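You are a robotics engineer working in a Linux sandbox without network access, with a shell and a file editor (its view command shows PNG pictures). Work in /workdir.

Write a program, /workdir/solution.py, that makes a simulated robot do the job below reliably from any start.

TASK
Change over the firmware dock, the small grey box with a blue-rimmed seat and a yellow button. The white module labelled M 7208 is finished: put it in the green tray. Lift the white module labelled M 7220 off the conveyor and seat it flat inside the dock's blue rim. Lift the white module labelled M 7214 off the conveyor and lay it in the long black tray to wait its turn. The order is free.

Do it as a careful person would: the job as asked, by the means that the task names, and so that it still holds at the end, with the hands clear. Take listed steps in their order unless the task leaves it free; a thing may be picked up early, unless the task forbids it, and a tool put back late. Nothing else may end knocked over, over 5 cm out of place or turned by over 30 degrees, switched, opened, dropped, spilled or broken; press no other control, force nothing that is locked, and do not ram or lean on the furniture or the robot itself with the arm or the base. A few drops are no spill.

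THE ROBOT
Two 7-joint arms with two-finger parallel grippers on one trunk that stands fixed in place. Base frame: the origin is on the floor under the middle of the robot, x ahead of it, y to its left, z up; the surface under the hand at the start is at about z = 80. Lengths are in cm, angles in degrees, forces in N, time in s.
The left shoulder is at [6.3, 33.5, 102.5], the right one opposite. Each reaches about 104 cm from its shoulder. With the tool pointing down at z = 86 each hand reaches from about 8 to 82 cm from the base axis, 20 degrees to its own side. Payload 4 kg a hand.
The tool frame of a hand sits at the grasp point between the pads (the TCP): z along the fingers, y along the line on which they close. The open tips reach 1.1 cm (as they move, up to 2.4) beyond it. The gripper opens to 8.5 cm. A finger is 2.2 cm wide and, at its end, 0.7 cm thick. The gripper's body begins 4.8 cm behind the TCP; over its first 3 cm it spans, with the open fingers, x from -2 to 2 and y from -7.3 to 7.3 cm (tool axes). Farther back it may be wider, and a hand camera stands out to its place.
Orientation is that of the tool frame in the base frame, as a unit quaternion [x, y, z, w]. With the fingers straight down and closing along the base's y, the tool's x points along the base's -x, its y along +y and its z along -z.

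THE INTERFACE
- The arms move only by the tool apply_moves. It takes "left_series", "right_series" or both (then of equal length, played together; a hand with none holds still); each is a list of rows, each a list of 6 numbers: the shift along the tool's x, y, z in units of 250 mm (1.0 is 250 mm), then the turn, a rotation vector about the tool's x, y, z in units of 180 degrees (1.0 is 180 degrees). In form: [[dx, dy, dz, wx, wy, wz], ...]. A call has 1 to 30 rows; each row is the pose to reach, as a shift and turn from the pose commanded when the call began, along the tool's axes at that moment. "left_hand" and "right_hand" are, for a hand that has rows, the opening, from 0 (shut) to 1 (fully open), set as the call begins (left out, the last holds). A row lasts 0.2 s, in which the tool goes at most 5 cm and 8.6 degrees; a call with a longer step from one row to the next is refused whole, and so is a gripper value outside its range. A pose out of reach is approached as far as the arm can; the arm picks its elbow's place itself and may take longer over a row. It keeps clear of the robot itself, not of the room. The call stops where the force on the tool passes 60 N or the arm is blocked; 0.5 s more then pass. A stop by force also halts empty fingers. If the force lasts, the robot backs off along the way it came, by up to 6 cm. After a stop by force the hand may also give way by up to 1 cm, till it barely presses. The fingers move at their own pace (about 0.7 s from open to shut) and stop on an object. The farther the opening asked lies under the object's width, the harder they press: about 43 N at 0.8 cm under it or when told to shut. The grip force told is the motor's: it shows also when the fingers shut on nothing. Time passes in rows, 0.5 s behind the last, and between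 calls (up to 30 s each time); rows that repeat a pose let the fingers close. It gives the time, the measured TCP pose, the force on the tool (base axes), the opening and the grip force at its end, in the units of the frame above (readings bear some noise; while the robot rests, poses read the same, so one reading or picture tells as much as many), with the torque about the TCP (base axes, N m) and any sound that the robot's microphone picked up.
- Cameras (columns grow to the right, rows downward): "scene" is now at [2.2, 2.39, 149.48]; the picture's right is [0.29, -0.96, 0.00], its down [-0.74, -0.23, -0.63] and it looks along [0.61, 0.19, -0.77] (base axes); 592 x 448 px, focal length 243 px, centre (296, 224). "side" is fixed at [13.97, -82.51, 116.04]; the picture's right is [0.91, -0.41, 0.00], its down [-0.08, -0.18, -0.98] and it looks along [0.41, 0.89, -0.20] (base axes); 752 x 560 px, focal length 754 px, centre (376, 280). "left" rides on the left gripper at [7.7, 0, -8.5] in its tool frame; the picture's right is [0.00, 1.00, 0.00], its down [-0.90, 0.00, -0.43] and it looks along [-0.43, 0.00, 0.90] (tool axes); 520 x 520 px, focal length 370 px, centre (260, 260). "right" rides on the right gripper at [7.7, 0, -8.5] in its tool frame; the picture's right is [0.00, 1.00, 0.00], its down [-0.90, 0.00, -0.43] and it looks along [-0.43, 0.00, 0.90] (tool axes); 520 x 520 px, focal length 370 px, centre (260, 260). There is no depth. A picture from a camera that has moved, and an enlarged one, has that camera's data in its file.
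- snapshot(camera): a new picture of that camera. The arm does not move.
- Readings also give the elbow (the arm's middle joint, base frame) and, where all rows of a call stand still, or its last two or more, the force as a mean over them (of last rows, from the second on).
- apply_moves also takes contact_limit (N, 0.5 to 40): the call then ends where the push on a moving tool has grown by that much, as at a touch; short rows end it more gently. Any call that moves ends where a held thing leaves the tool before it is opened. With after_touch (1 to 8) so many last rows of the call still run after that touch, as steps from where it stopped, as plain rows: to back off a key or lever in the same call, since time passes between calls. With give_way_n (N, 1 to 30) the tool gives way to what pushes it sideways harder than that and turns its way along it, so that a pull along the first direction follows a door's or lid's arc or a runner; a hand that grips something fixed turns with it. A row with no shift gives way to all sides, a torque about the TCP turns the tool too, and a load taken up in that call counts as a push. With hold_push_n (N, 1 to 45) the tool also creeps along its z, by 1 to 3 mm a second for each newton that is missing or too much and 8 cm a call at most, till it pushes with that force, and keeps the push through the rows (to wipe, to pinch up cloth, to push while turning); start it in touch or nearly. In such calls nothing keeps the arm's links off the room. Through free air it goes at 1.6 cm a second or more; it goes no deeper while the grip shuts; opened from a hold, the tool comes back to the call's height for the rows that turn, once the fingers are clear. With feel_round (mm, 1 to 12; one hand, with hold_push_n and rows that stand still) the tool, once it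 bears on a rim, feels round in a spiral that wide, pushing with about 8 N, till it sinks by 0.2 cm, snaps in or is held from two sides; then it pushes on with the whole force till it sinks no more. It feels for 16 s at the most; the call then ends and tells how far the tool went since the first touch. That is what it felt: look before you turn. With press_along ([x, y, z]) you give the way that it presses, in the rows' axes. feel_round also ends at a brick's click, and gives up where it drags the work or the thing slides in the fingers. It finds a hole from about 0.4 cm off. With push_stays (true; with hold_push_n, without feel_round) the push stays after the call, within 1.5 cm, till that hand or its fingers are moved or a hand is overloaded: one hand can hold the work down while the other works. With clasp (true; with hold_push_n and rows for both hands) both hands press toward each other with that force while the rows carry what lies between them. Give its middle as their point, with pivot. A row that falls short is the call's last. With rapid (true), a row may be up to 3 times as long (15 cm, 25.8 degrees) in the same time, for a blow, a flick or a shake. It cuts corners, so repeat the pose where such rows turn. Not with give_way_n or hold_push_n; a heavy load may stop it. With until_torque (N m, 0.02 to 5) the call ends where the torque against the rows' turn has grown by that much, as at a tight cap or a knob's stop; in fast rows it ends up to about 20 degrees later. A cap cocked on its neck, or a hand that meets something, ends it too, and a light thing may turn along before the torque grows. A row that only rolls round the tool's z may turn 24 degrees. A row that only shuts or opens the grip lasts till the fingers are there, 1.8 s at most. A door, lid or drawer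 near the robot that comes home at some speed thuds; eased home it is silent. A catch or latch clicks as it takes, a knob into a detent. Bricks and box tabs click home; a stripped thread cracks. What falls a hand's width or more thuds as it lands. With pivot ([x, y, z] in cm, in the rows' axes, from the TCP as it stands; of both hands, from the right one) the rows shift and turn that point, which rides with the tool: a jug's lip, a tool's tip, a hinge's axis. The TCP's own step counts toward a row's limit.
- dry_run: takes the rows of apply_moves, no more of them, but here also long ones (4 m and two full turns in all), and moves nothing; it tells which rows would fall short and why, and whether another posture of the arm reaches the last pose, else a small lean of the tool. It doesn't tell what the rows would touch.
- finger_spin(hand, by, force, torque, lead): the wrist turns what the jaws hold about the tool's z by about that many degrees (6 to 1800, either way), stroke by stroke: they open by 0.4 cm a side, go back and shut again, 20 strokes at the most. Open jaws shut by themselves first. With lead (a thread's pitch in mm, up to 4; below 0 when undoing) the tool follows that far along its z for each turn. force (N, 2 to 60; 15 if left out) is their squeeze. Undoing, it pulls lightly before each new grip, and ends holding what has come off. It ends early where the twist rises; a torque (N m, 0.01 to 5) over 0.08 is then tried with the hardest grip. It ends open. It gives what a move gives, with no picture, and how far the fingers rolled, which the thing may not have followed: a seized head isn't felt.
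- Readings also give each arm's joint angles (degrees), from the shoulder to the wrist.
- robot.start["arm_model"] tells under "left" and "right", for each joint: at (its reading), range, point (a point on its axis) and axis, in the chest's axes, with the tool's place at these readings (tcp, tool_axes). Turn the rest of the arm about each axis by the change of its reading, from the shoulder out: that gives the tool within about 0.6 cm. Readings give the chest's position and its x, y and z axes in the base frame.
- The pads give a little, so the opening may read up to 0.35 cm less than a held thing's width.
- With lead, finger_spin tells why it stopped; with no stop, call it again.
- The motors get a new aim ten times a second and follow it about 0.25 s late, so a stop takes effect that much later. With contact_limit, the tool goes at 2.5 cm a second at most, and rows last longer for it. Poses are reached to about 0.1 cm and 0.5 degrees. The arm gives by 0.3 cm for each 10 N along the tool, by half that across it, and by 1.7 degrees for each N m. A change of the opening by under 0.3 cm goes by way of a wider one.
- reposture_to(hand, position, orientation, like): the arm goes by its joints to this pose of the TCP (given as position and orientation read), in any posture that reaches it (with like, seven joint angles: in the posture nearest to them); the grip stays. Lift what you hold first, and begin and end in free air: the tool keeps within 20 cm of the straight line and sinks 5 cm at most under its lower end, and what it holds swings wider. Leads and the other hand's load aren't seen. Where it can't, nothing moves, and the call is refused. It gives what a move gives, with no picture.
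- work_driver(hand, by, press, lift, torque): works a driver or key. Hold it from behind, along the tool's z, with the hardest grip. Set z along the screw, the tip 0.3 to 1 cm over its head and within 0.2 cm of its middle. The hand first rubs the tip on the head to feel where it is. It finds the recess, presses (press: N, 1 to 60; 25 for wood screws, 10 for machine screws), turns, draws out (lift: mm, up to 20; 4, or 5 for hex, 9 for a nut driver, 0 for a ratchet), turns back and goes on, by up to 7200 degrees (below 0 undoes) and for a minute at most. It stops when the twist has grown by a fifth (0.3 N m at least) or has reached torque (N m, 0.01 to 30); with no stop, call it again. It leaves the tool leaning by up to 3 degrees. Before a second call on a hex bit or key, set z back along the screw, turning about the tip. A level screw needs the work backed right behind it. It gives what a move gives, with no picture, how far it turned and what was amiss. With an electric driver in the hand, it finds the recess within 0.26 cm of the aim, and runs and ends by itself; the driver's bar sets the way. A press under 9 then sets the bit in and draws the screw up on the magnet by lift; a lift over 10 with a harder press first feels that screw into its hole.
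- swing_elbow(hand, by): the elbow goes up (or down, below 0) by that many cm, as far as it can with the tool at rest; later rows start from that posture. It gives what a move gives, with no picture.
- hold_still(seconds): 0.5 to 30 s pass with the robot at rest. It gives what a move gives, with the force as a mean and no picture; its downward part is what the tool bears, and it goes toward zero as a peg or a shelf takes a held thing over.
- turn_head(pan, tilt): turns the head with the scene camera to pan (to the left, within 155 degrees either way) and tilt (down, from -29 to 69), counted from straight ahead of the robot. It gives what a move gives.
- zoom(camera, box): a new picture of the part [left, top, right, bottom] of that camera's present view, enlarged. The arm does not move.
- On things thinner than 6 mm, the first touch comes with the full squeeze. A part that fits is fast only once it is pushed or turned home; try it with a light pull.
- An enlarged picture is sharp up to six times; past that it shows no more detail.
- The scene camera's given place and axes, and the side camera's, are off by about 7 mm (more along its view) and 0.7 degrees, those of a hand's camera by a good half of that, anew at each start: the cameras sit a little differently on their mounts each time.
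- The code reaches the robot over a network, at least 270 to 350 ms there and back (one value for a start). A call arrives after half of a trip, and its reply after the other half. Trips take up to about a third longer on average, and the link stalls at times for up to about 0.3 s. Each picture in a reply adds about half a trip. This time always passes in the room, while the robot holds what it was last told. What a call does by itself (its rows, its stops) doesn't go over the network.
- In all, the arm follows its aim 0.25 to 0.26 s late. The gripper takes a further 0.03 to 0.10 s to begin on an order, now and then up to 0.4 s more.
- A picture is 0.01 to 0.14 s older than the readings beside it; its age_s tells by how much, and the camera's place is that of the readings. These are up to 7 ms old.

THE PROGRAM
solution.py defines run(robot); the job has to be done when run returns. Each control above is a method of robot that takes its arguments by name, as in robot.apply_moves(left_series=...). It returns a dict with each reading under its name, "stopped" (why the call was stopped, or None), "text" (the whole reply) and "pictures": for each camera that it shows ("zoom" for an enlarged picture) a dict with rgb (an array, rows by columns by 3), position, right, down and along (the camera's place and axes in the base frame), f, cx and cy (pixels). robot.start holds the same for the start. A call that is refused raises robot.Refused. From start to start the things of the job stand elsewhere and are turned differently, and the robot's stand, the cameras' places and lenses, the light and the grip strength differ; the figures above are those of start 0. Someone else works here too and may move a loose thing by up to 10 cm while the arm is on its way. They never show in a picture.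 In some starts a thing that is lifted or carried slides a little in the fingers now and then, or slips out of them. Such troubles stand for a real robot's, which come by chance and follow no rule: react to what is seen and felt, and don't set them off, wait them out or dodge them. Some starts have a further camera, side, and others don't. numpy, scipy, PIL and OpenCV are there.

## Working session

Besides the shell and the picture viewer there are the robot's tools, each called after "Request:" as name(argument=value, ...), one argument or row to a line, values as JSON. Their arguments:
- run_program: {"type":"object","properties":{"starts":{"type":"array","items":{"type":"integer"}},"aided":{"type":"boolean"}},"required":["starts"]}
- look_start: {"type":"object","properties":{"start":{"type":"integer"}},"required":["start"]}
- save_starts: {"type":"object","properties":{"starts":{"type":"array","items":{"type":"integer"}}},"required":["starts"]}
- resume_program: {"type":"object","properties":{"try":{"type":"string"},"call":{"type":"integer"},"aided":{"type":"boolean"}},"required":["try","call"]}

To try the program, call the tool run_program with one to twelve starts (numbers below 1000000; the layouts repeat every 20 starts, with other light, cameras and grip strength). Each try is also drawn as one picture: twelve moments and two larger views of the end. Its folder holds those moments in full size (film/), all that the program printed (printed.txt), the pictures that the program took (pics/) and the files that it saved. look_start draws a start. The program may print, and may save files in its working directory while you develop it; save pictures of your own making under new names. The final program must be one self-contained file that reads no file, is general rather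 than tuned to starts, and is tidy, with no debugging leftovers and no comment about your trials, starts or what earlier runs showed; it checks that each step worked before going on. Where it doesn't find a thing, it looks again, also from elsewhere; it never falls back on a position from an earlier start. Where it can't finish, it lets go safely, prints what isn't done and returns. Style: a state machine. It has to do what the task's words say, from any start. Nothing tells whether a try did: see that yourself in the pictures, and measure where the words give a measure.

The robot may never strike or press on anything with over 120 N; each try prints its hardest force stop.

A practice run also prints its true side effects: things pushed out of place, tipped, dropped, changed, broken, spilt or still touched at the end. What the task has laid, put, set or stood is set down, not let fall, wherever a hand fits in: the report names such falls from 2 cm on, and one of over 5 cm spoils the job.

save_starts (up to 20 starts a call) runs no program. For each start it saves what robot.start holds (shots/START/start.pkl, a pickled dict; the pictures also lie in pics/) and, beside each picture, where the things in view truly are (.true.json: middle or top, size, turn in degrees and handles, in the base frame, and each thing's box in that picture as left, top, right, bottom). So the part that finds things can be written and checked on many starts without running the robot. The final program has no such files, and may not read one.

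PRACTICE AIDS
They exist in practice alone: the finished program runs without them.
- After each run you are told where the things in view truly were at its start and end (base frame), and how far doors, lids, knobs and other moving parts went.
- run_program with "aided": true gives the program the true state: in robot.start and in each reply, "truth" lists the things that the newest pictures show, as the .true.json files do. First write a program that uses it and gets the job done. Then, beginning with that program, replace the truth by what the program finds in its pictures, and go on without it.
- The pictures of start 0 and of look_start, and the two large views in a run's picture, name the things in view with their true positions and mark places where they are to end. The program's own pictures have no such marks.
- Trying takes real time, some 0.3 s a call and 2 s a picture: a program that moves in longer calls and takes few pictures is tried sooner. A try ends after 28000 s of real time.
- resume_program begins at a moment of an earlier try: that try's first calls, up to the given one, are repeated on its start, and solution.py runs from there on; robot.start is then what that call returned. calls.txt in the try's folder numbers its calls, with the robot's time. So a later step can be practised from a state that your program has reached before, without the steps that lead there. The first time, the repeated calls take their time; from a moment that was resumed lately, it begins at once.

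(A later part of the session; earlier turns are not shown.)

Request:
run_program(
  starts=[61,66,67,68,69,71,73,75,76,77,78,79],
)

```text
start 61: the program ran to its end; ended at 1235 s after 439 calls; force stops 0; side effects: none; picture: runs/007_start61/film.png
truly, at the start (base frame, cm): radio module middle [55.0, -25.5, 84.0], turned -90.0 degrees; green pass tray top [39.1, 11.2, 80.4], turned -105.0 degrees; radio module middle [71.1, 3.0, 91.5], turned 98.0 degrees; firmware dock seat top [55.0, -25.5, 82.5], turned -90.0 degrees; radio module middle [91.0, 20.8, 91.5], turned -157.0 degrees; black parts tray top [33.0, -15.4, 80.4], turned 2.0 degrees; belt direction switch middle [52.8, 35.0, 88.6], turned to -25.0 degrees (shut -25.0, open 25.0); shuttle switch middle [60.3, 35.0, 88.6], turned to -25.0 degrees (shut -25.0, open 25.0); pass tray middle [39.1, 11.2, 81.2], turned -105.0 degrees; belt stop button middle [54.0, 41.0, 86.8], slid to -0.0 (shut 0.0, open 0.4); parts tray middle [33.0, -15.4, 81.1], turned 2.0 degrees; reset button middle [61.2, 41.0, 86.8], slid to -0.0 (shut 0.0, open 0.4); belt start button middle [54.0, 46.5, 86.8], slid to -0.0 (shut 0.0, open 0.4); belt speed dial middle [61.2, 46.5, 87.2], turned to 90.0 degrees (shut 0.0, open 180.0)
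truly, at the end (base frame, cm): radio module middle [39.2, 11.3, 81.9], turned 165.0 degrees; green pass tray top [39.1, 11.2, 80.4], turned -105.0 degrees; radio module middle [55.0, -25.4, 84.0], turned -90.0 degrees; firmware dock seat top [55.0, -25.5, 82.5], turned -90.0 degrees; radio module middle [28.4, -15.6, 81.9], turned 12.0 degrees; black parts tray top [33.0, -15.4, 80.4], turned 2.0 degrees; main switch middle [54.5, 53.5, 87.4], turned to 90.0 degrees (shut 0.0, open 90.0); belt start button middle [54.0, 46.5, 86.8], slid to -0.0 (shut 0.0, open 0.4)
truly, parts that move: belt direction switch turns from -25 (shut) to 25 (open) degrees: -25 at the start, -25 to -25 on the way, -25 at the end; shuttle switch turns from -25 (shut) to 25 (open) degrees: -25 at the start, -25 to -25 on the way, -25 at the end; belt stop button slides from 0 (shut) to 4 (open) mm: -0 at the start, -0 to -0 on the way, -0 at the end; reset button slides from 0 (shut) to 4 (open) mm: -0 at the start, -0 to -0 on the way, -0 at the end; belt start button slides from 0 (shut) to 4 (open) mm: -0 at the start, -0 to -0 on the way, -0 at the end; belt speed dial turns from 0 (shut) to 180 (open) degrees: 90 at the start, 90 to 90 on the way, 90 at the end; main switch turns from 0 (shut) to 90 (open) degrees: 90 at the start, 90 to 90 on the way, 90 at the end; firmware button slides from 0 (shut) to 4 (open) mm: -0 at the start, -0 to -0 on the way, -0 at the end
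solution.py:540: RuntimeWarning: divide by zero encountered in scalar divide
  gains = [np.std(seen[part]) / np.std(template[part]) if part.sum() > 30 else 1.0
M 7208 lies in the green tray.
M 7220 lies in the dock.
M 7214 lies in the black tray.
Not done: M 7208 is not in the green tray, as it took too many tries.

start 66: the program ran to its end; ended at 243 s after 110 calls; force stops 0; side effects: none; picture: runs/007_start66/film.png
truly, at the start (base frame, cm): radio module middle [55.0, -25.5, 84.0], turned -90.0 degrees; green pass tray top [27.3, 20.5, 80.4], turned 123.0 degrees; radio module middle [80.2, -4.5, 91.5], turned -7.0 degrees; firmware dock seat top [55.0, -25.5, 82.5], turned -90.0 degrees; radio module middle [82.9, 6.2, 91.5], turned 152.0 degrees; black parts tray top [33.4, -9.4, 80.4], turned 3.0 degrees; belt direction switch middle [52.8, 35.0, 88.6], turned to -25.0 degrees (shut -25.0, open 25.0); pass tray middle [27.3, 20.5, 81.2], turned 123.0 degrees; shuttle switch middle [60.3, 35.0, 88.6], turned to -25.0 degrees (shut -25.0, open 25.0); belt stop button middle [54.0, 41.0, 86.8], slid to -0.0 (shut 0.0, open 0.4); parts tray middle [33.4, -9.4, 81.1], turned 3.0 degrees; reset button middle [61.2, 41.0, 86.8], slid to -0.0 (shut 0.0, open 0.4); belt start button middle [54.0, 46.5, 86.8], slid to -0.0 (shut 0.0, open 0.4); belt speed dial middle [61.2, 46.5, 87.2], turned to 90.0 degrees (shut 0.0, open 180.0); firmware button middle [53.5, -34.5, 83.3], slid to -0.0 (shut 0.0, open 0.4)
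truly, at the end (base frame, cm): radio module middle [27.3, 20.6, 81.9], turned -57.0 degrees; green pass tray top [27.3, 20.5, 80.4], turned 123.0 degrees; radio module middle [54.9, -25.5, 84.0], turned -90.0 degrees; firmware dock seat top [55.0, -25.5, 82.5], turned -90.0 degrees; radio module middle [32.6, -9.5, 81.9], turned 3.0 degrees; black parts tray top [33.4, -9.4, 80.4], turned 3.0 degrees; main switch middle [54.5, 53.5, 87.4], turned to 90.0 degrees (shut 0.0, open 90.0); belt start button middle [54.0, 46.5, 86.8], slid to -0.0 (shut 0.0, open 0.4)
truly, parts that move: belt direction switch turns from -25 (shut) to 25 (open) degrees: -25 at the start, -25 to -25 on the way, -25 at the end; shuttle switch turns from -25 (shut) to 25 (open) degrees: -25 at the start, -25 to -25 on the way, -25 at the end; belt stop button slides from 0 (shut) to 4 (open) mm: -0 at the start, -0 to -0 on the way, -0 at the end; reset button slides from 0 (shut) to 4 (open) mm: -0 at the start, -0 to -0 on the way, -0 at the end; belt start button slides from 0 (shut) to 4 (open) mm: -0 at the start, -0 to -0 on the way, -0 at the end; belt speed dial turns from 0 (shut) to 180 (open) degrees: 90 at the start, 90 to 90 on the way, 90 at the end; firmware button slides from 0 (shut) to 4 (open) mm: -0 at the start, -0 to -0 on the way, -0 at the end; main switch turns from 0 (shut) to 90 (open) degrees: 90 at the start, 90 to 90 on the way, 90 at the end
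M 7208 lies in the green tray.
M 7220 lies in the dock.
solution.py:540: RuntimeWarning: divide by zero encountered in scalar divide
  gains = [np.std(seen[part]) / np.std(template[part]) if part.sum() > 30 else 1.0
Setback: the module has slipped out of the fingers
M 7214 lies in the black tray.
The changeover is done.

start 67: the program ran to its end; ended at 469 s after 236 calls; force stops 0; side effects: none; picture: runs/007_start67/film.png
truly, at the start (base frame, cm): radio module middle [55.0, -25.5, 84.0], turned -90.0 degrees; green pass tray top [31.0, 33.1, 80.4], turned -3.0 degrees; radio module middle [69.7, -1.6, 91.5], turned -78.0 degrees; firmware dock seat top [55.0, -25.5, 82.5], turned -90.0 degrees; radio module middle [82.7, 5.9, 91.5], turned 173.0 degrees; black parts tray top [50.1, 2.2, 80.4], turned -84.0 degrees; parts tray middle [50.1, 2.2, 81.1], turned -84.0 degrees; belt direction switch middle [52.8, 35.0, 88.6], turned to -25.0 degrees (shut -25.0, open 25.0); firmware button middle [53.5, -34.5, 83.3], slid to -0.0 (shut 0.0, open 0.4); shuttle switch middle [60.3, 35.0, 88.6], turned to -25.0 degrees (shut -25.0, open 25.0); belt stop button middle [54.0, 41.0, 86.8], slid to -0.0 (shut 0.0, open 0.4); pass tray middle [31.0, 33.1, 81.2], turned -3.0 degrees; circuit board middle [72.5, -28.5, 86.1], turned -90.0 degrees; reset button middle [61.2, 41.0, 86.8], slid to -0.0 (shut 0.0, open 0.4); belt start button middle [54.0, 46.5, 86.8], slid to -0.0 (shut 0.0, open 0.4); circuit board middle [76.0, -28.5, 86.1], turned -90.0 degrees
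truly, at the end (base frame, cm): radio module middle [31.9, 33.1, 81.9], turned -93.0 degrees; green pass tray top [31.0, 33.1, 80.4], turned -3.0 degrees; radio module middle [38.1, -4.9, 81.5], turned -90.0 degrees; firmware dock seat top [55.0, -25.5, 82.5], turned -90.0 degrees; radio module middle [50.1, 2.0, 81.9], turned 96.0 degrees; black parts tray top [50.1, 2.2, 80.4], turned -84.0 degrees; main switch middle [54.5, 53.5, 87.4], turned to 90.0 degrees (shut 0.0, open 90.0); pass tray middle [31.0, 33.1, 81.2], turned -3.0 degrees; belt start button middle [54.0, 46.5, 86.8], slid to -0.0 (shut 0.0, open 0.4)
truly, parts that move: belt direction switch turns from -25 (shut) to 25 (open) degrees: -25 at the start, -25 to -25 on the way, -25 at the end; firmware button slides from 0 (shut) to 4 (open) mm: -0 at the start, -0 to -0 on the way, -0 at the end; shuttle switch turns from -25 (shut) to 25 (open) degrees: -25 at the start, -25 to -25 on the way, -25 at the end; belt stop button slides from 0 (shut) to 4 (open) mm: -0 at the start, -0 to -0 on the way, -0 at the end; reset button slides from 0 (shut) to 4 (open) mm: -0 at the start, -0 to -0 on the way, -0 at the end; belt start button slides from 0 (shut) to 4 (open) mm: -0 at the start, -0 to -0 on the way, -0 at the end; main switch turns from 0 (shut) to 90 (open) degrees: 90 at the start, 90 to 90 on the way, 90 at the end; test button slides from 0 (shut) to 4 (open) mm: -0 at the start, -0 to -0 on the way, -0 at the end
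M 7208 lies in the green tray.
M 7214 lies in the black tray.
Not done: M 7220 is not in the dock, as it took too many tries.

start 68: the program ran to its end; ended at 393 s after 156 calls; force stops 0; side effects: none; picture: runs/007_start68/film.png
truly, at the start (base frame, cm): radio module middle [60.0, -25.5, 84.0], turned -90.0 degrees; green pass tray top [36.1, 51.7, 80.4], turned -40.0 degrees; radio module middle [80.3, 8.6, 91.5], turned -94.0 degrees; firmware dock seat top [60.0, -25.5, 82.5], turned -90.0 degrees; radio module middle [85.6, 20.9, 91.5], turned -16.0 degrees; black parts tray top [41.5, -2.4, 80.4], turned -177.0 degrees; belt direction switch middle [57.8, 35.0, 88.6], turned to -25.0 degrees (shut -25.0, open 25.0); parts tray middle [41.5, -2.4, 81.1], turned -177.0 degrees; belt stop button middle [59.0, 41.0, 86.8], slid to -0.0 (shut 0.0, open 0.4); shuttle switch middle [65.3, 35.0, 88.6], turned to -25.0 degrees (shut -25.0, open 25.0); belt start button middle [59.0, 46.5, 86.8], slid to -0.0 (shut 0.0, open 0.4); reset button middle [66.2, 41.0, 86.8], slid to -0.0 (shut 0.0, open 0.4); pass tray middle [36.1, 51.7, 81.2], turned -40.0 degrees
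truly, at the end (base frame, cm): radio module middle [36.0, 51.7, 81.9], turned 141.0 degrees; green pass tray top [36.1, 51.7, 80.4], turned -40.0 degrees; radio module middle [60.0, -25.6, 84.0], turned -90.0 degrees; firmware dock seat top [60.0, -25.5, 82.5], turned -90.0 degrees; radio module middle [47.9, -2.1, 81.9], turned 4.0 degrees; black parts tray top [41.5, -2.4, 80.4], turned -177.0 degrees; pass tray middle [36.1, 51.7, 81.2], turned -40.0 degrees
truly, parts that move: belt direction switch turns from -25 (shut) to 25 (open) degrees: -25 at the start, -25 to -25 on the way, -25 at the end; belt stop button slides from 0 (shut) to 4 (open) mm: -0 at the start, -0 to -0 on the way, -0 at the end; shuttle switch turns from -25 (shut) to 25 (open) degrees: -25 at the start, -25 to -25 on the way, -25 at the end; belt start button slides from 0 (shut) to 4 (open) mm: -0 at the start, -0 to -0 on the way, -0 at the end; reset button slides from 0 (shut) to 4 (open) mm: -0 at the start, -0 to -0 on the way, -0 at the end; firmware button slides from 0 (shut) to 4 (open) mm: -0 at the start, -0 to -0 on the way, -0 at the end; test button slides from 0 (shut) to 4 (open) mm: -0 at the start, -0 to -0 on the way, -0 at the end; lid a lever turns from -25 (shut) to 25 (open) degrees: 25 at the start, 25 to 25 on the way, 25 at the end
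M 7208 lies in the green tray.
Setback: the module has slipped out of the fingers
solution.py:540: RuntimeWarning: divide by zero encountered in scalar divide
  gains = [np.std(seen[part]) / np.std(template[part]) if part.sum() > 30 else 1.0
Setback: the module is not to be seen in the fingers
M 7220 lies in the dock.
M 7214 lies in the black tray.
The changeover is done.

start 69: the program ran to its end; ended at 1412 s after 416 calls; force stops 0; side effects: none; picture: runs/007_start69/film.png
truly, at the start (base frame, cm): radio module middle [55.0, -25.5, 84.0], turned -90.0 degrees; green pass tray top [40.2, 21.4, 80.4], turned 109.0 degrees; radio module middle [87.3, -2.9, 91.5], turned 79.0 degrees; firmware dock seat top [55.0, -25.5, 82.5], turned -90.0 degrees; radio module middle [80.9, 16.1, 91.5], turned -124.0 degrees; black parts tray top [35.1, -12.4, 80.4], turned 122.0 degrees; belt direction switch middle [52.8, 35.0, 88.6], turned to -25.0 degrees (shut -25.0, open 25.0); pass tray middle [40.2, 21.4, 81.2], turned 109.0 degrees; shuttle switch middle [60.3, 35.0, 88.6], turned to -25.0 degrees (shut -25.0, open 25.0); belt stop button middle [54.0, 41.0, 86.8], slid to -0.0 (shut 0.0, open 0.4); reset button middle [61.2, 41.0, 86.8], slid to -0.0 (shut 0.0, open 0.4); belt start button middle [54.0, 46.5, 86.8], slid to -0.0 (shut 0.0, open 0.4); parts tray middle [35.1, -12.4, 81.1], turned 122.0 degrees; belt speed dial middle [61.2, 46.5, 87.2], turned to 90.0 degrees (shut 0.0, open 180.0); main switch middle [54.5, 53.5, 87.4], turned to 90.0 degrees (shut 0.0, open 90.0)
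truly, at the end (base frame, cm): radio module middle [40.1, 21.5, 81.9], turned -71.0 degrees; green pass tray top [40.2, 21.4, 80.4], turned 109.0 degrees; radio module middle [55.0, -25.4, 84.0], turned -90.0 degrees; firmware dock seat top [55.0, -25.5, 82.5], turned -90.0 degrees; radio module middle [35.1, -12.5, 81.9], turned 123.0 degrees; black parts tray top [35.1, -12.4, 80.4], turned 122.0 degrees; main switch middle [54.5, 53.5, 87.4], turned to 90.0 degrees (shut 0.0, open 90.0); belt start button middle [54.0, 46.5, 86.8], slid to -0.0 (shut 0.0, open 0.4)
truly, parts that move: belt direction switch turns from -25 (shut) to 25 (open) degrees: -25 at the start, -25 to -25 on the way, -25 at the end; shuttle switch turns from -25 (shut) to 25 (open) degrees: -25 at the start, -25 to -25 on the way, -25 at the end; belt stop button slides from 0 (shut) to 4 (open) mm: -0 at the start, -0 to -0 on the way, -0 at the end; reset button slides from 0 (shut) to 4 (open) mm: -0 at the start, -0 to -0 on the way, -0 at the end; belt start button slides from 0 (shut) to 4 (open) mm: -0 at the start, -0 to -0 on the way, -0 at the end; belt speed dial turns from 0 (shut) to 180 (open) degrees: 90 at the start, 90 to 90 on the way, 90 at the end; main switch turns from 0 (shut) to 90 (open) degrees: 90 at the start, 90 to 90 on the way, 90 at the end; firmware button slides from 0 (shut) to 4 (open) mm: -0 at the start, -0 to -0 on the way, -0 at the end
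M 7208 lies in the green tray.
solution.py:540: RuntimeWarning: divide by zero encountered in scalar divide
  gains = [np.std(seen[part]) / np.std(template[part]) if part.sum() > 30 else 1.0
M 7220 lies in the dock.
Setback: the right hand fell short of its way
Setback: the right hand fell short of its way
Setback: the right hand fell short of its way
Setback: the right hand fell short of its way
Setback: the right hand fell short of its way
Setback: the right hand fell short of its way
Setback: the right hand fell short of its way
Setback: the right hand fell short of its way
Setback: the right hand fell short of its way
Setback: the right hand fell short of its way
M 7214 lies in the black tray.
Not done: M 7208 is not in the green tray, as it took too many tries.

start 71: the program ran to its end; ended at 185 s after 86 calls; force stops 0; side effects: none; picture: runs/007_start71/film.png
truly, at the start (base frame, cm): radio module middle [55.0, -25.5, 84.0], turned -90.0 degrees; green pass tray top [33.0, 37.5, 80.4], turned 109.0 degrees; radio module middle [70.9, 1.7, 91.5], turned -114.0 degrees; firmware dock seat top [55.0, -25.5, 82.5], turned -90.0 degrees; radio module middle [83.7, 2.8, 91.5], turned 38.0 degrees; black parts tray top [40.8, 0.2, 80.4], turned 174.0 degrees; belt direction switch middle [52.8, 35.0, 88.6], turned to -25.0 degrees (shut -25.0, open 25.0); shuttle switch middle [60.3, 35.0, 88.6], turned to -25.0 degrees (shut -25.0, open 25.0); belt stop button middle [54.0, 41.0, 86.8], slid to -0.0 (shut 0.0, open 0.4); parts tray middle [40.8, 0.2, 81.1], turned 174.0 degrees; pass tray middle [33.0, 37.5, 81.2], turned 109.0 degrees; belt start button middle [54.0, 46.5, 86.8], slid to -0.0 (shut 0.0, open 0.4); reset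 button middle [61.2, 41.0, 86.8], slid to -0.0 (shut 0.0, open 0.4); belt speed dial middle [61.2, 46.5, 87.2], turned to 90.0 degrees (shut 0.0, open 180.0); main switch middle [54.5, 53.5, 87.4], turned to 90.0 degrees (shut 0.0, open 90.0); firmware button middle [53.5, -34.5, 83.3], slid to -0.0 (shut 0.0, open 0.4)
truly, at the end (base frame, cm): radio module middle [33.0, 37.5, 81.9], turned -71.0 degrees; green pass tray top [33.0, 37.5, 80.4], turned 109.0 degrees; radio module middle [55.0, -25.6, 84.0], turned -90.0 degrees; firmware dock seat top [55.0, -25.5, 82.5], turned -90.0 degrees; radio module middle [46.4, -0.4, 81.9], turned -6.0 degrees; black parts tray top [40.8, 0.2, 80.4], turned 174.0 degrees; pass tray middle [33.0, 37.5, 81.2], turned 109.0 degrees; main switch middle [54.5, 53.5, 87.4], turned to 90.0 degrees (shut 0.0, open 90.0); belt start button middle [54.0, 46.5, 86.8], slid to -0.0 (shut 0.0, open 0.4)
truly, parts that move: belt direction switch turns from -25 (shut) to 25 (open) degrees: -25 at the start, -25 to -25 on the way, -25 at the end; shuttle switch turns from -25 (shut) to 25 (open) degrees: -25 at the start, -25 to -25 on the way, -25 at the end; belt stop button slides from 0 (shut) to 4 (open) mm: -0 at the start, -0 to -0 on the way, -0 at the end; belt start button slides from 0 (shut) to 4 (open) mm: -0 at the start, -0 to -0 on the way, -0 at the end; reset button slides from 0 (shut) to 4 (open) mm: -0 at the start, -0 to -0 on the way, -0 at the end; belt speed dial turns from 0 (shut) to 180 (open) degrees: 90 at the start, 90 to 90 on the way, 90 at the end; main switch turns from 0 (shut) to 90 (open) degrees: 90 at the start, 90 to 90 on the way, 90 at the end; firmware button slides from 0 (shut) to 4 (open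) mm: -0 at the start, -0 to -0 on the way, -0 at the end
M 7208 lies in the green tray.
solution.py:540: RuntimeWarning: divide by zero encountered in scalar divide
  gains = [np.std(seen[part]) / np.std(template[part]) if part.sum() > 30 else 1.0
M 7220 lies in the dock.
M 7214 lies in the black tray.
The changeover is done.

start 73: the program ran to its end; ended at 408 s after 233 calls; force stops 0; side effects: none; picture: runs/007_start73/film.png
truly, at the start (base frame, cm): radio module middle [55.0, -25.5, 84.0], turned -90.0 degrees; green pass tray top [34.8, 36.7, 80.4], turned 82.0 degrees; radio module middle [83.3, 10.7, 91.5], turned -59.0 degrees; firmware dock seat top [55.0, -25.5, 82.5], turned -90.0 degrees; radio module middle [81.3, -1.5, 91.5], turned 177.0 degrees; black parts tray top [54.9, 0.5, 80.4], turned 153.0 degrees; belt direction switch middle [52.8, 35.0, 88.6], turned to -25.0 degrees (shut -25.0, open 25.0); pass tray middle [34.8, 36.7, 81.2], turned 82.0 degrees; shuttle switch middle [60.3, 35.0, 88.6], turned to -25.0 degrees (shut -25.0, open 25.0)
truly, at the end (base frame, cm): radio module middle [34.7, 36.9, 81.9], turned -98.0 degrees; green pass tray top [34.8, 36.7, 80.4], turned 82.0 degrees; radio module middle [54.9, -25.6, 84.0], turned -90.0 degrees; firmware dock seat top [55.0, -25.5, 82.5], turned -90.0 degrees; radio module middle [41.9, -6.1, 82.7], turned -90.0 degrees; black parts tray top [54.9, 0.5, 80.4], turned 153.0 degrees; main switch middle [54.5, 53.5, 87.4], turned to 90.0 degrees (shut 0.0, open 90.0); kitchen scale tare button middle [51.4, 64.5, 81.9], slid to -0.0 (shut 0.0, open 0.2); pass tray middle [34.8, 36.7, 81.2], turned 82.0 degrees; belt start button middle [54.0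, 46.5, 86.8], slid to -0.0 (shut 0.0, open 0.4)
truly, parts that move: belt direction switch turns from -25 (shut) to 25 (open) degrees: -25 at the start, -25 to -25 on the way, -25 at the end; shuttle switch turns from -25 (shut) to 25 (open) degrees: -25 at the start, -25 to -25 on the way, -25 at the end; main switch turns from 0 (shut) to 90 (open) degrees: 90 at the start, 90 to 90 on the way, 90 at the end; belt start button slides from 0 (shut) to 4 (open) mm: -0 at the start, -0 to -0 on the way, -0 at the end; kitchen scale tare button slides from 0 (shut) to 2 (open) mm: -0 at the start, -0 to -0 on the way, -0 at the end; firmware button slides from 0 (shut) to 4 (open) mm: -0 at the start, -0 to -0 on the way, -0 at the end; test button slides from 0 (shut) to 4 (open) mm: -0 at the start, -0 to -0 on the way, -0 at the end; lid a lever turns from -25 (shut) to 25 (open) degrees: 25 at the start, 25 to 25 on the way, 25 at the end
M 7208 lies in the green tray.
M 7220 lies in the dock.
solution.py:540: RuntimeWarning: divide by zero encountered in scalar divide
  gains = [np.std(seen[part]) / np.std(template[part]) if part.sum() > 30 else 1.0
The black tray is out of sight; the module waits on the bench.
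Not done: M 7214 is not in the black tray, as it took too many tries.

start 75: the program ran to its end; ended at 279 s after 112 calls; force stops 0; side effects: none; picture: runs/007_start75/film.png
truly, at the start (base frame, cm): radio module middle [55.0, -25.5, 84.0], turned -90.0 degrees; green pass tray top [31.6, 48.4, 80.4], turned -142.0 degrees; radio module middle [74.2, 18.7, 91.5], turned -131.0 degrees; firmware dock seat top [55.0, -25.5, 82.5], turned -90.0 degrees; radio module middle [88.7, 0.5, 91.5], turned -67.0 degrees; black parts tray top [58.0, 6.8, 80.4], turned -30.0 degrees; belt direction switch middle [52.8, 35.0, 88.6], turned to -25.0 degrees (shut -25.0, open 25.0); shuttle switch middle [60.3, 35.0, 88.6], turned to -25.0 degrees (shut -25.0, open 25.0); belt stop button middle [54.0, 41.0, 86.8], slid to -0.0 (shut 0.0, open 0.4); belt start button middle [54.0, 46.5, 86.8], slid to -0.0 (shut 0.0, open 0.4); reset button middle [61.2, 41.0, 86.8], slid to -0.0 (shut 0.0, open 0.4); belt speed dial middle [61.2, 46.5, 87.2], turned to 90.0 degrees (shut 0.0, open 180.0); pass tray middle [31.6, 48.4, 81.2], turned -142.0 degrees; firmware button middle [53.5, -34.5, 83.3], slid to -0.0 (shut 0.0, open 0.4); main switch middle [54.5, 53.5, 87.4], turned to 90.0 degrees (shut 0.0, open 90.0); parts tray middle [58.0, 6.8, 81.1], turned -30.0 degrees
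truly, at the end (base frame, cm): radio module middle [32.1, 49.0, 81.9], turned 128.0 degrees; green pass tray top [31.6, 48.4, 80.4], turned -142.0 degrees; radio module middle [54.9, -25.4, 84.0], turned -90.0 degrees; firmware dock seat top [55.0, -25.5, 82.5], turned -90.0 degrees; radio module middle [52.6, 10.0, 81.9], turned 61.0 degrees; black parts tray top [58.0, 6.8, 80.4], turned -30.0 degrees; pass tray middle [31.6, 48.4, 81.2], turned -142.0 degrees; main switch middle [54.5, 53.5, 87.4], turned to 90.0 degrees (shut 0.0, open 90.0); kitchen scale tare button middle [51.4, 64.5, 81.9], slid to -0.0 (shut 0.0, open 0.2); belt start button middle [54.0, 46.5, 86.8], slid to -0.0 (shut 0.0, open 0.4)
truly, parts that move: belt direction switch turns from -25 (shut) to 25 (open) degrees: -25 at the start, -25 to -25 on the way, -25 at the end; shuttle switch turns from -25 (shut) to 25 (open) degrees: -25 at the start, -25 to -25 on the way, -25 at the end; belt stop button slides from 0 (shut) to 4 (open) mm: -0 at the start, -0 to -0 on the way, -0 at the end; belt start button slides from 0 (shut) to 4 (open) mm: -0 at the start, -0 to -0 on the way, -0 at the end; reset button slides from 0 (shut) to 4 (open) mm: -0 at the start, -0 to -0 on the way, -0 at the end; belt speed dial turns from 0 (shut) to 180 (open) degrees: 90 at the start, 90 to 90 on the way, 90 at the end; firmware button slides from 0 (shut) to 4 (open) mm: -0 at the start, -0 to -0 on the way, -0 at the end; main switch turns from 0 (shut) to 90 (open) degrees: 90 at the start, 90 to 90 on the way, 90 at the end
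M 7208 lies in the green tray.
M 7220 lies in the dock.
M 7214 lies in the black tray.
The changeover is done.

start 76: the program ran to its end; ended at 386 s after 165 calls; force stops 0; side effects: none; picture: runs/007_start76/film.png
truly, at the start (base frame, cm): radio module middle [55.0, -30.5, 84.0], turned -90.0 degrees; green pass tray top [34.0, 35.0, 80.4], turned 152.0 degrees; radio module middle [77.3, -4.3, 91.5], turned 114.0 degrees; firmware dock seat top [55.0, -30.5, 82.5], turned -90.0 degrees; radio module middle [85.0, 9.1, 91.5], turned -52.0 degrees; black parts tray top [45.2, -9.8, 80.4], turned -108.0 degrees; belt direction switch middle [52.8, 30.0, 88.6], turned to -25.0 degrees (shut -25.0, open 25.0); shuttle switch middle [60.3, 30.0, 88.6], turned to -25.0 degrees (shut -25.0, open 25.0); belt stop button middle [54.0, 36.0, 86.8], slid to -0.0 (shut 0.0, open 0.4); belt start button middle [54.0, 41.5, 86.8], slid to -0.0 (shut 0.0, open 0.4); reset button middle [61.2, 36.0, 86.8], slid to -0.0 (shut 0.0, open 0.4); pass tray middle [34.0, 35.0, 81.2], turned 152.0 degrees; parts tray middle [45.2, -9.8, 81.1], turned -108.0 degrees; belt speed dial middle [61.2, 41.5, 87.2], turned to 90.0 degrees (shut 0.0, open 180.0); main switch middle [54.5, 48.5, 87.4], turned to 90.0 degrees (shut 0.0, open 90.0); emergency stop button middle [63.5, 48.5, 88.9], slid to 0.0 (shut 0.0, open 0.8)
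truly, at the end (base frame, cm): radio module middle [35.4, 34.5, 81.9], turned -118.0 degrees; green pass tray top [34.0, 35.0, 80.4], turned 152.0 degrees; radio module middle [55.1, -30.4, 84.0], turned -90.0 degrees; firmware dock seat top [55.0, -30.5, 82.5], turned -90.0 degrees; radio module middle [45.2, -9.8, 81.9], turned -108.0 degrees; black parts tray top [45.2, -9.8, 80.4], turned -108.0 degrees; kitchen scale tare button middle [51.4, 59.5, 81.9], slid to -0.0 (shut 0.0, open 0.2); main switch middle [54.5, 48.5, 87.4], turned to 90.0 degrees (shut 0.0, open 90.0); pass tray middle [34.0, 35.0, 81.2], turned 152.0 degrees
truly, parts that move: belt direction switch turns from -25 (shut) to 25 (open) degrees: -25 at the start, -25 to -25 on the way, -25 at the end; shuttle switch turns from -25 (shut) to 25 (open) degrees: -25 at the start, -25 to -25 on the way, -25 at the end; belt stop button slides from 0 (shut) to 4 (open) mm: -0 at the start, -0 to -0 on the way, -0 at the end; belt start button slides from 0 (shut) to 4 (open) mm: -0 at the start, -0 to -0 on the way, -0 at the end; reset button slides from 0 (shut) to 4 (open) mm: -0 at the start, -0 to -0 on the way, -0 at the end; belt speed dial turns from 0 (shut) to 180 (open) degrees: 90 at the start, 90 to 90 on the way, 90 at the end; main switch turns from 0 (shut) to 90 (open) degrees: 90 at the start, 90 to 90 on the way, 90 at the end; emergency stop button slides from 0 (shut) to 8 (open) mm: 0 at the start, 0 to 0 on the way, 0 at the end
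M 7208 lies in the green tray.
Setback: the module has slipped out of the fingers
Setback: the module is not to be seen in the fingers
Setback: the module is not to be seen in the fingers
Setback: no way was found to set the module down
Setback: no way was found to set the module down
Setback: no way was found to set the module down
Setback: no way was found to set the module down
Setback: no way was found to set the module down
Setback: no way was found to set the module down
Setback: no way was found to set the module down
Setback: no way was found to set the module down
Setback: no way was found to set the module down
Setback: no way was found to set the module down
Setback: no way was found to set the module down
Setback: no way was found to set the module down
Setback: no way was found to set the module down
Setback: no way was found to set the module down
Setback: no way was found to set the module down
Setback: no way was found to set the module down
Setback: no way was found to set the module down
solution.py:540: RuntimeWarning: divide by zero encountered in scalar divide
  gains = [np.std(seen[part]) / np.std(template[part]) if part.sum() > 30 else 1.0
M 7214 lies in the black tray.
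Not done: M 7220 is not in the dock, as it took too many tries.

start 77: the program ran to its end; ended at 214 s after 94 calls; force stops 0; side effects: none; picture: runs/007_start77/film.png
truly, at the start (base frame, cm): radio module middle [55.0, -25.5, 84.0], turned -90.0 degrees; green pass tray top [36.9, 38.4, 80.4], turned -133.0 degrees; radio module middle [85.4, -4.1, 91.5], turned 1.0 degrees; firmware dock seat top [55.0, -25.5, 82.5], turned -90.0 degrees; radio module middle [71.9, 19.6, 91.5], turned 120.0 degrees; black parts tray top [48.4, 0.8, 80.4], turned -163.0 degrees; belt direction switch middle [52.8, 35.0, 88.6], turned to -25.0 degrees (shut -25.0, open 25.0); shuttle switch middle [60.3, 35.0, 88.6], turned to -25.0 degrees (shut -25.0, open 25.0); parts tray middle [48.4, 0.8, 81.1], turned -163.0 degrees; belt stop button middle [54.0, 41.0, 86.8], slid to -0.0 (shut 0.0, open 0.4); pass tray middle [36.9, 38.4, 81.2], turned -133.0 degrees; firmware button middle [53.5, -34.5, 83.3], slid to -0.0 (shut 0.0, open 0.4); reset button middle [61.2, 41.0, 86.8], slid to -0.0 (shut 0.0, open 0.4); belt start button middle [54.0, 46.5, 86.8], slid to -0.0 (shut 0.0, open 0.4); circuit board middle [71.6, -28.5, 86.1], turned -90.0 degrees; belt speed dial middle [61.2, 46.5, 87.2], turned to 90.0 degrees (shut 0.0, open 180.0)
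truly, at the end (base frame, cm): radio module middle [36.9, 38.4, 81.9], turned 138.0 degrees; green pass tray top [36.9, 38.4, 80.4], turned -133.0 degrees; radio module middle [55.0, -25.4, 84.0], turned -90.0 degrees; firmware dock seat top [55.0, -25.5, 82.5], turned -90.0 degrees; radio module middle [46.8, 0.2, 81.9], turned -163.0 degrees; black parts tray top [48.4, 0.8, 80.4], turned -163.0 degrees; main switch middle [54.5, 53.5, 87.4], turned to 90.0 degrees (shut 0.0, open 90.0); pass tray middle [36.9, 38.4, 81.2], turned -133.0 degrees; belt start button middle [54.0, 46.5, 86.8], slid to -0.0 (shut 0.0, open 0.4)
truly, parts that move: belt direction switch turns from -25 (shut) to 25 (open) degrees: -25 at the start, -25 to -25 on the way, -25 at the end; shuttle switch turns from -25 (shut) to 25 (open) degrees: -25 at the start, -25 to -25 on the way, -25 at the end; belt stop button slides from 0 (shut) to 4 (open) mm: -0 at the start, -0 to -0 on the way, -0 at the end; firmware button slides from 0 (shut) to 4 (open) mm: -0 at the start, -0 to -0 on the way, -0 at the end; reset button slides from 0 (shut) to 4 (open) mm: -0 at the start, -0 to -0 on the way, -0 at the end; belt start button slides from 0 (shut) to 4 (open) mm: -0 at the start, -0 to -0 on the way, -0 at the end; belt speed dial turns from 0 (shut) to 180 (open) degrees: 90 at the start, 90 to 90 on the way, 90 at the end; main switch turns from 0 (shut) to 90 (open) degrees: 90 at the start, 90 to 90 on the way, 90 at the end
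M 7208 lies in the green tray.
M 7220 lies in the dock.
M 7214 lies in the black tray.
The changeover is done.

start 78: the program ran to its end; ended at 228 s after 100 calls; force stops 0; side effects: none; picture: runs/007_start78/film.png
truly, at the start (base frame, cm): radio module middle [50.0, -30.5, 84.0], turned -90.0 degrees; green pass tray top [20.8, 42.4, 80.4], turned 3.0 degrees; radio module middle [70.6, -5.8, 91.5], turned 172.0 degrees; firmware dock seat top [50.0, -30.5, 82.5], turned -90.0 degrees; radio module middle [72.9, 14.1, 91.5], turned 12.0 degrees; black parts tray top [32.9, -7.3, 80.4], turned -77.0 degrees; belt direction switch middle [47.8, 30.0, 88.6], turned to -25.0 degrees (shut -25.0, open 25.0); shuttle switch middle [55.3, 30.0, 88.6], turned to -25.0 degrees (shut -25.0, open 25.0); belt stop button middle [49.0, 36.0, 86.8], slid to -0.0 (shut 0.0, open 0.4); reset button middle [56.2, 36.0, 86.8], slid to -0.0 (shut 0.0, open 0.4); belt start button middle [49.0, 41.5, 86.8], slid to -0.0 (shut 0.0, open 0.4); parts tray middle [32.9, -7.3, 81.1], turned -77.0 degrees; belt speed dial middle [56.2, 41.5, 87.2], turned to 90.0 degrees (shut 0.0, open 180.0); firmware button middle [48.5, -39.5, 83.3], slid to -0.0 (shut 0.0, open 0.4); circuit board middle [65.6, -33.5, 86.1], turned -90.0 degrees; main switch middle [49.5, 48.5, 87.4], turned to 90.0 degrees (shut 0.0, open 90.0)
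truly, at the end (base frame, cm): radio module middle [21.6, 42.5, 81.9], turned -87.0 degrees; green pass tray top [20.8, 42.4, 80.4], turned 3.0 degrees; radio module middle [50.0, -30.6, 84.0], turned -90.0 degrees; firmware dock seat top [50.0, -30.5, 82.5], turned -90.0 degrees; radio module middle [32.8, -7.2, 81.9], turned -77.0 degrees; black parts tray top [32.9, -7.3, 80.4], turned -77.0 degrees; pass tray middle [20.8, 42.4, 81.2], turned 3.0 degrees; kitchen scale tare button middle [46.4, 59.5, 81.9], slid to -0.0 (shut 0.0, open 0.2); main switch middle [49.5, 48.5, 87.4], turned to 90.0 degrees (shut 0.0, open 90.0); test button middle [54.0, -65.0, 85.8], slid to -0.0 (shut 0.0, open 0.4); belt start button middle [49.0, 41.5, 86.8], slid to -0.0 (shut 0.0, open 0.4); lid a lever middle [56.2, -72.5, 87.6], turned to 25.0 degrees (shut -25.0, open 25.0); reject tray middle [51.1, -51.5, 81.2], turned -90.0 degrees; lid b lever middle [56.2, -77.2, 87.6], turned to 25.0 degrees (shut -25.0, open 25.0); lid c lever middle [53.8, -81.9, 87.6], turned to -25.0 degrees (shut -25.0, open 25.0)
truly, parts that move: belt direction switch turns from -25 (shut) to 25 (open) degrees: -25 at the start, -25 to -25 on the way, -25 at the end; shuttle switch turns from -25 (shut) to 25 (open) degrees: -25 at the start, -25 to -25 on the way, -25 at the end; belt stop button slides from 0 (shut) to 4 (open) mm: -0 at the start, -0 to -0 on the way, -0 at the end; reset button slides from 0 (shut) to 4 (open) mm: -0 at the start, -0 to -0 on the way, -0 at the end; belt start button slides from 0 (shut) to 4 (open) mm: -0 at the start, -0 to -0 on the way, -0 at the end; belt speed dial turns from 0 (shut) to 180 (open) degrees: 90 at the start, 90 to 90 on the way,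 90 at the end; firmware button slides from 0 (shut) to 4 (open) mm: -0 at the start, -0 to -0 on the way, -0 at the end; main switch turns from 0 (shut) to 90 (open) degrees: 90 at the start, 90 to 90 on the way, 90 at the end
M 7208 lies in the green tray.
solution.py:540: RuntimeWarning: divide by zero encountered in scalar divide
  gains = [np.std(seen[part]) / np.std(template[part]) if part.sum() > 30 else 1.0
M 7220 lies in the dock.
M 7214 lies in the black tray.
The changeover is done.

start 79: the program ran to its end; ended at 260 s after 114 calls; force stops 0; side effects: none; picture: runs/007_start79/film.png
truly, at the start (base frame, cm): radio module middle [50.0, -30.5, 84.0], turned -90.0 degrees; green pass tray top [21.2, 21.5, 80.4], turned -168.0 degrees; radio module middle [80.2, 4.4, 91.5], turned 141.0 degrees; firmware dock seat top [50.0, -30.5, 82.5], turned -90.0 degrees; radio module middle [66.6, -7.6, 91.5], turned 52.0 degrees; black parts tray top [42.6, 6.8, 80.4], turned -84.0 degrees; belt direction switch middle [47.8, 30.0, 88.6], turned to -25.0 degrees (shut -25.0, open 25.0); firmware button middle [48.5, -39.5, 83.3], slid to -0.0 (shut 0.0, open 0.4); parts tray middle [42.6, 6.8, 81.1], turned -84.0 degrees; shuttle switch middle [55.3, 30.0, 88.6], turned to -25.0 degrees (shut -25.0, open 25.0); pass tray middle [21.2, 21.5, 81.2], turned -168.0 degrees; belt stop button middle [49.0, 36.0, 86.8], slid to -0.0 (shut 0.0, open 0.4); circuit board middle [69.6, -33.5, 86.1], turned -90.0 degrees; reset button middle [56.2, 36.0, 86.8], slid to -0.0 (shut 0.0, open 0.4); belt start button middle [49.0, 41.5, 86.8], slid to -0.0 (shut 0.0, open 0.4); circuit board middle [73.1, -33.5, 86.1], turned -90.0 degrees
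truly, at the end (base frame, cm): radio module middle [21.0, 21.8, 81.9], turned -77.0 degrees; green pass tray top [21.2, 21.5, 80.4], turned -168.0 degrees; radio module middle [50.0, -30.5, 84.0], turned -90.0 degrees; firmware dock seat top [50.0, -30.5, 82.5], turned -90.0 degrees; radio module middle [42.7, 6.9, 81.9], turned 96.0 degrees; black parts tray top [42.6, 6.8, 80.4], turned -84.0 degrees; main switch middle [49.5, 48.5, 87.4], turned to 90.0 degrees (shut 0.0, open 90.0); test button middle [54.0, -65.0, 85.8], slid to -0.0 (shut 0.0, open 0.4); belt start button middle [49.0, 41.5, 86.8], slid to -0.0 (shut 0.0, open 0.4); lid a lever middle [56.2, -72.5, 87.6], turned to 25.0 degrees (shut -25.0, open 25.0); lid b lever middle [56.2, -77.2, 87.6], turned to 25.0 degrees (shut -25.0, open 25.0); lid c lever middle [53.8, -81.9, 87.6], turned to -25.0 degrees (shut -25.0, open 25.0)
truly, parts that move: belt direction switch turns from -25 (shut) to 25 (open) degrees: -25 at the start, -25 to -25 on the way, -25 at the end; firmware button slides from 0 (shut) to 4 (open) mm: -0 at the start, -0 to -0 on the way, -0 at the end; shuttle switch turns from -25 (shut) to 25 (open) degrees: -25 at the start, -25 to -25 on the way, -25 at the end; belt stop button slides from 0 (shut) to 4 (open) mm: -0 at the start, -0 to -0 on the way, -0 at the end; reset button slides from 0 (shut) to 4 (open) mm: -0 at the start, -0 to -0 on the way, -0 at the end; belt start button slides from 0 (shut) to 4 (open) mm: -0 at the start, -0 to -0 on the way, -0 at the end; kitchen scale tare button slides from 0 (shut) to 2 (open) mm: -0 at the start, -0 to -0 on the way, -0 at the end; main switch turns from 0 (shut) to 90 (open) degrees: 90 at the start, 90 to 90 on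 the way, 90 at the end
M 7208 lies in the green tray.
M 7220 lies in the dock.
M 7214 lies in the black tray.
The changeover is done.
```

```bash
cd /workdir; python dev/summ.py runs/007_* | cut -c1-520
```

```text
007_start61 a G[08>g r c2.3 0,-0 k0] w6.20 S v a G[20>d r c6.0 0,52 k0] w6.20 S S v a G[14>b l c3.2 0,45 k0] w6.22 S S v F v SEARCH a SEARCH a SEARCH a SEARCH a SEARCH a SEARCH a SEARCH a SEARCH a SEARCH a SEARCH a SEARCH a SEARCH a SEARCH a SEARCH a SEARCH a SEARCH a SEARCH a SEARCH a SEARCH a SEARCH ABANDON F
007_start66 a G[08>g r c2.9 0,25 k0] w6.18 S v a G[20>d l c4.4 0,35 k0] w6.23 S v a G[14>b l c2.0 0,35 k0] w6.19 touch !the module has slipped ! RECOVER SEARCH a G[14>b l c2.0 0,35 k0] w6.19 S v F
007_start67 a G[08>g r c3.0 0,15 k0] w6.21 S v a G[20>d l c7.0 0,35 k0] w6.18 S S S S S S S S S S S S S S S S S S S S ABANDON R a G[14>b l c1.4 0,35 k0] w6.20 S v F
007_start68 a G[08>g l c4.2 0,35 k0] w6.21 S v a G[20>a r c6.8 0,58 k-7] w6.36 SLIDE a G[20>d r c3.9 0,45 k0] a a G[20>d r c3.4 0,35 k0] w6.22 touch !the module has slipped ! RECOVER SEARCH a G[20>d r c3.4 0,35 k0] w6.19 !the module is not to be! RECOVER SEARCH a G[20>d r c8.6 16,35 k-3] w6.24 S S v a G[14>b l c3.3 0,35 k0] w6.18 S v F
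007_start69 a G[08>g r c2.5 0,15 k0] w6.20 S v a G[20>a r c7.7 0,58 k-20] w6.54 SLIDE a G[20>d r c4.1 -0,45 k0] w6.18 S v a G[14>b r c3.5 0,52 k0] !the right hand fell sho! RECOVER !the right hand fell sho! RECOVER !the right hand fell sho! RECOVER !the right hand fell sho! RECOVER !the right hand fell sho! RECOVER !the right hand fell sho! RECOVER !the right hand fell sho! RECOVER !the right hand fell sho! RECOVER !the right hand fell sho! RECOVER !the right hand fell sho! RECOVER R a G[14>a l c5.0 0,45 k-14] w6.2
007_start71 a G[08>g r c3.2 0,25 k0] w6.22 S v a G[20>d r c3.7 0,25 k0] w6.19 S v a G[14>b r c2.7 0,35 k0] w6.21 S v F
007_start73 a G[08>g r c3.3 0,25 k0] w6.20 S v a G[20>d l c3.7 0,45 k0] w6.17 S v a G[14>b r c2.0 0,35 k0] w6.18 S S S S S S S S S S S S S S S S S S S S ABANDON F
007_start75 a G[08>g l c3.4 0,25 k-0] w6.19 S v a G[20>d r c4.1 0,45 k0] touch a G[20>d r c4.7 0,45 k0] w6.21 S v a G[14>b l c6.4 0,58 k0] w6.18 S v F
007_start76 a G[08>g r c3.4 0,15 k0] w6.22 S v a G[20>b l c3.0 0,35 k0] w6.21 touch !the module has slipped ! RECOVER SEARCH a G[20>b l c3.0 0,35 k0] w6.22 S a G[20>d r c2.8 0,-0 k0] w6.22 S !the module is not to be! RECOVER !the module is not to be! RECOVER !no way was found to set! RECOVER !no way was found to set! RECOVER !no way was found to set! RECOVER !no way was found to set! RECOVER !no way was found to set! RECOVER !no way was found to set! RECOVER !no way was found to set! RECOVER !no way was found to se
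007_start77 a G[08>g l c4.0 0,25 k0] w6.20 S v a G[20>d l c4.0 0,52 k0] w6.19 S v a G[14>b l c1.6 0,15 k-0] w6.20 S v F
007_start78 a G[08>g r c4.1 0,25 k0] w6.22 S v a G[20>d r c3.3 0,15 k0] a a G[20>d r c3.6 0,25 k-0] w6.19 S v a G[14>b l c1.4 0,15 k0] w6.19 S v F
007_start79 a G[08>g r c3.2 0,15 k0] w6.20 S v a G[20>b l c2.1 0,35 k-0] w6.17 S a G[20>d r c2.8 0,-0 k0] w6.22 S v a G[14>b r c0.9 0,15 k0] w6.20 S v F
```

```bash
cd /workdir; awk '/== final_check/{f=1} f' runs/007_start61/trace.txt | head -50 | cut -c1-230
```

```text
== final_check 7214 black tray
   [106] apply_moves t=254.3 left n=8 [ 31.23 -10.79 107.91] [-167.7   -0.5   48.8] w=7.67 F=[-0.3, 0.2, -0.8] j=[ 26  51 -36  48 -18 107 109] e=129 
   [107] reposture_to t=261.0 left n=0 [ 21.96  62.01 112.  ] [60.9 -0.1 -0.2] w=7.67 F=[0.7, -0.3, -0.1] j=[-54   2   8  90   0  87   1] e=145 
   [108] snapshot t=261.0 scene 
   [109] zoom t=261.0 scene 
      face fit (54.72 -24.50 85.03 yaw -90.6 tilt 1.9) match 0.97 
      face fit (53.78 -20.38 86.47 yaw 82.0 tilt 10.6) match 0.73 
      face fit (54.29 -24.31 85.54 yaw -91.0 tilt 0.1) match 0.96 flat
   sight_modules {'7220': '(55.05 -25.42 84.00 yaw -90.2 tilt 0.0)'} 2.0s
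   [110] dry_run t=261.0 every row is in reach
   [111] apply_moves t=267.9 right n=8 [ 40.15 -48.1  111.94] [-29.9   0.1  -0.1] w=7.69 F=[-0.5, -0.6, 1.0] j=[-32   8  -9  84   1  88  -7] e=144 
   [112] apply_moves t=270.2 right n=7 [ 55.93 -35.56 112.08] [-2.4 -0.2 -0.2] w=7.71 F=[0.3, -0.6, 0.2] j=[-12  28 -18  58   8  96  -5] e=140 
   [113] snapshot t=270.2 right 
== verify 7208 black tray
   [114] snapshot t=270.2 right 
      face fit (55.09 -25.18 85.36 yaw -90.9 tilt 0.9) match 0.93 
      face fit (55.41 -36.67 94.13 yaw -92.8 tilt 29.0) match 0.75 
      face fit (55.16 -25.23 85.55 yaw -90.5 tilt 0.0) match 0.93 flat
   sight_modules {'7220': '(55.16 -25.23 84.00 yaw -90.5 tilt 0.0)'} 2.1s
== search 7208 black tray
   [115] apply_moves t=275.6 right n=2 [ 55.56 -35.57 107.54] [-2.6 -0.1 -0.2] w=7.68 F=[-0.7, 0.0, 0.3] j=[-14  27 -20  67   9  87  -6] e=140 
   [116] snapshot t=275.6 right 
      face fit (55.04 -25.17 85.36 yaw -90.9 tilt 0.7) match 0.91 
      face fit (55.82 -36.51 94.22 yaw -85.1 tilt 33.7) match 0.70 
      face fit (55.11 -25.24 85.55 yaw -90.6 tilt 0.0) match 0.91 flat
      face fit (56.67 -36.64 96.60 yaw -84.9 tilt 38.0) match 0.68 
      face fit (56.20 -33.29 97.12 yaw 88.6 tilt 42.0) match 0.65 
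      face fit (61.72 -33.95 98.56 yaw -86.5 tilt 51.6) match 0.61 
   sight_modules {'7220': '(55.11 -25.24 84.00 yaw -90.6 tilt 0.0)'} 7.7s
   [117] apply_moves t=284.9 right n=1 [ 55.59 -35.58 108.07] [-2.6 -0.1 -0.2] w=7.7 F=[0.4, 0.3, 0.7] j=[-14  27 -20  66   9  88  -6] e=140 
   [118] reposture_to t=287.9 right n=0 [ 21.98 -61.97 112.03] [-61.    0.1   0.1] w=7.7 F=[-0.2, -0.4, -0.7] j=[-55   2   7  91   0  87   1] e=144 
   [119] turn_head t=289.3 
   [120] snapshot t=289.3 scene 
   [121] zoom t=289.3 scene 
      face fit (54.47 -24.39 85.33 yaw -90.5 tilt 1.6) match 0.96 
      face fit (62.60 -53.76 85.88 yaw 83.8 tilt 15.6) match 0.72 
      face fit (54.27 -24.32 85.54 yaw -91.1 tilt 0.1) match 0.96 flat
      face fit (54.21 -24.27 85.65 yaw -90.3 tilt 1.9) match 0.96 
      face fit (54.27 -24.32 85.55 yaw -91.1 tilt 0.1) match 0.96 flat
   sight_modules {'7220': '(55.11 -25.24 84.00 yaw -90.6 tilt 0.0)'} 5.4s
   [122] zoom t=289.3 scene 
      face fit (54.62 -24.47 85.14 yaw -90.4 tilt 1.4) match 0.96 
      face fit (54.28 -24.32 85.54 yaw -90.7 tilt 0.1) match 0.96 flat
      face fit (54.30 -24.31 85.55 yaw -90.1 tilt 1.7) match 0.96 
      face fit (54.28 -24.32 85.54 yaw -90.7 tilt 0.1) match 0.96 flat
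   sight_modules {'7220': '(55.11 -25.24 84.00 yaw -90.6 tilt 0.0)'} 5.3s
   [123] zoom t=289.3 scene 
      face fit (51.14 -53.70 81.54 yaw 161.9 tilt 13.4) match 0.82 
      face fit (63.90 -54.92 84.47 yaw 82.6 tilt 14.8) match 0.69 
      face fit (50.20 -52.56 83.05 yaw 157.9 tilt 0.0) match 0.80 flat
```

```bash
cd /workdir; awk '/== carry 7220/{f=1} f' runs/007_start67/trace.txt | head -34 | cut -c1-250
```

```text
== carry 7220 dock
   [50] snapshot t=140.6 left 
      face fit (69.37 1.56 101.97 yaw -77.3 tilt 2.1) match 0.95 
   find_again (69.33 1.52 100.42 yaw -77.3 tilt 2.1) expected (69.28 1.54 100.46 yaw -78.0 tilt 0.4) 0.3s
   plan_placement dock module (55.04 -25.56 84.00 yaw -90.1 tilt 0.0) tool [-91.   1.  34.] 0.0s
== set_down 7220 dock
   [51] dry_run t=140.6 every row is in reach
   [52] apply_moves t=145.4 left n=12 [ 55.03 -23.51  94.94] [-90.6   1.3  33.8] w=6.18 F=[0.1, 0.3, -0.3] j=[ 24  56 -39  55   9  51  45] e=127 
   [53] snapshot t=145.4 left 
      face fit (55.14 -22.07 94.41 yaw -89.9 tilt 0.4) match 0.96 
   find_again (55.13 -22.07 92.86 yaw -89.9 tilt 0.4) expected (55.13 -22.10 92.83 yaw -90.0 tilt 0.2) 0.4s
   plan_placement dock module (55.04 -25.56 84.00 yaw -90.1 tilt 0.0) tool [-91.   2.  34.] 0.0s
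   [54] apply_moves t=148.4 left n=5 [ 54.87 -26.99  89.56] [-90.6   1.7  33.9] w=6.18 F=[0.5, -0.8, -1.1] j=[ 28  61 -37  53  11  47  45] e=123 
   [55] apply_moves t=150.5 left n=6 [ 54.83 -26.99  86.72] [-91.1   1.8  33.8] w=6.18 F=[0.1, 0.6, -1.4] j=[ 28  63 -37  54  11  44  46] e=122 
   [56] apply_moves t=152.4 left n=8 [ 54.96 -27.07  86.24] [-90.9   1.5  34.1] w=6.18 F=[0.0, 1.0, 0.7] j=[ 28  64 -37  54  11  43  46] e=122 stopped in row 5 (left hand): the force on the tool changed by as much as was asked; the commanded pose now
   [57] snapshot t=152.4 left 
      face fit (55.03 -25.71 86.12 yaw -91.5 tilt 28.0) match 0.90 
   find_again (55.11 -26.43 84.75 yaw -91.5 tilt 28.0) expected (55.08 -25.64 84.15 yaw -90.2 tilt 0.2) 0.4s
   [58] apply_moves t=155.9 left n=8 [ 54.77 -23.64  95.27] [-91.    1.7  34. ] w=6.18 F=[0.5, 1.0, -0.7] j=[ 24  55 -39  55   9  51  46] e=127 
== carry 7220 dock
   [59] snapshot t=155.9 left 
      face fit (54.83 -22.23 95.02 yaw -91.9 tilt 28.3) match 0.87 
   find_again (54.94 -22.95 93.66 yaw -91.9 tilt 28.3) expected (54.93 -23.00 93.78 yaw -91.7 tilt 28.0) 0.4s
   plan_placement bench module (38.08 -5.53 81.50 yaw -90.1 tilt 0.0) tool [-90.  -3.   6.] 0.0s
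== set_down 7220 bench
   [60] dry_run t=155.9 every row is in reach
   [61] apply_moves t=160.2 left n=9 [38.21 -6.21 92.39] [-89.8  -3.    6.4] w=6.18 F=[0.2, -0.1, 0.1] j=[ 28  35 -31  87  13  59  30] e=137 
   [62] snapshot t=160.2 left 
      face fit (38.28 -4.87 92.82 yaw -89.5 tilt 1.3) match 0.87 
   find_again (38.25 -4.89 91.27 yaw -89.5 tilt 1.3) expected (38.26 -4.85 91.27 yaw -89.8 tilt 0.3) 0.8s
   plan_placement bench module (38.08 -5.53 81.50 yaw -90.1 tilt 0.0) tool [-90.  -2.   6.] 0.0s
   [63] apply_moves t=163.6 left n=5 [38.21 -6.76 86.02] [-90.2  -1.7   5.8] w=6.18 F=[-0.8, 0.1, -1.5] j=[ 30  40 -28  92  17  50  28] e=135 
   [64] apply_moves t=165.4 left n=6 [38.1  -6.96 84.9 ] [-90.2  -1.6   5.8] w=6.18 F=[-1.0, 0.0, 1.4] j=[ 31  41 -28  92  17  48  27] e=134 stopped in row 5 (left hand): the force on the tool changed by as much as was asked; the commanded pose now l
   [65] snapshot t=165.4 left 
```

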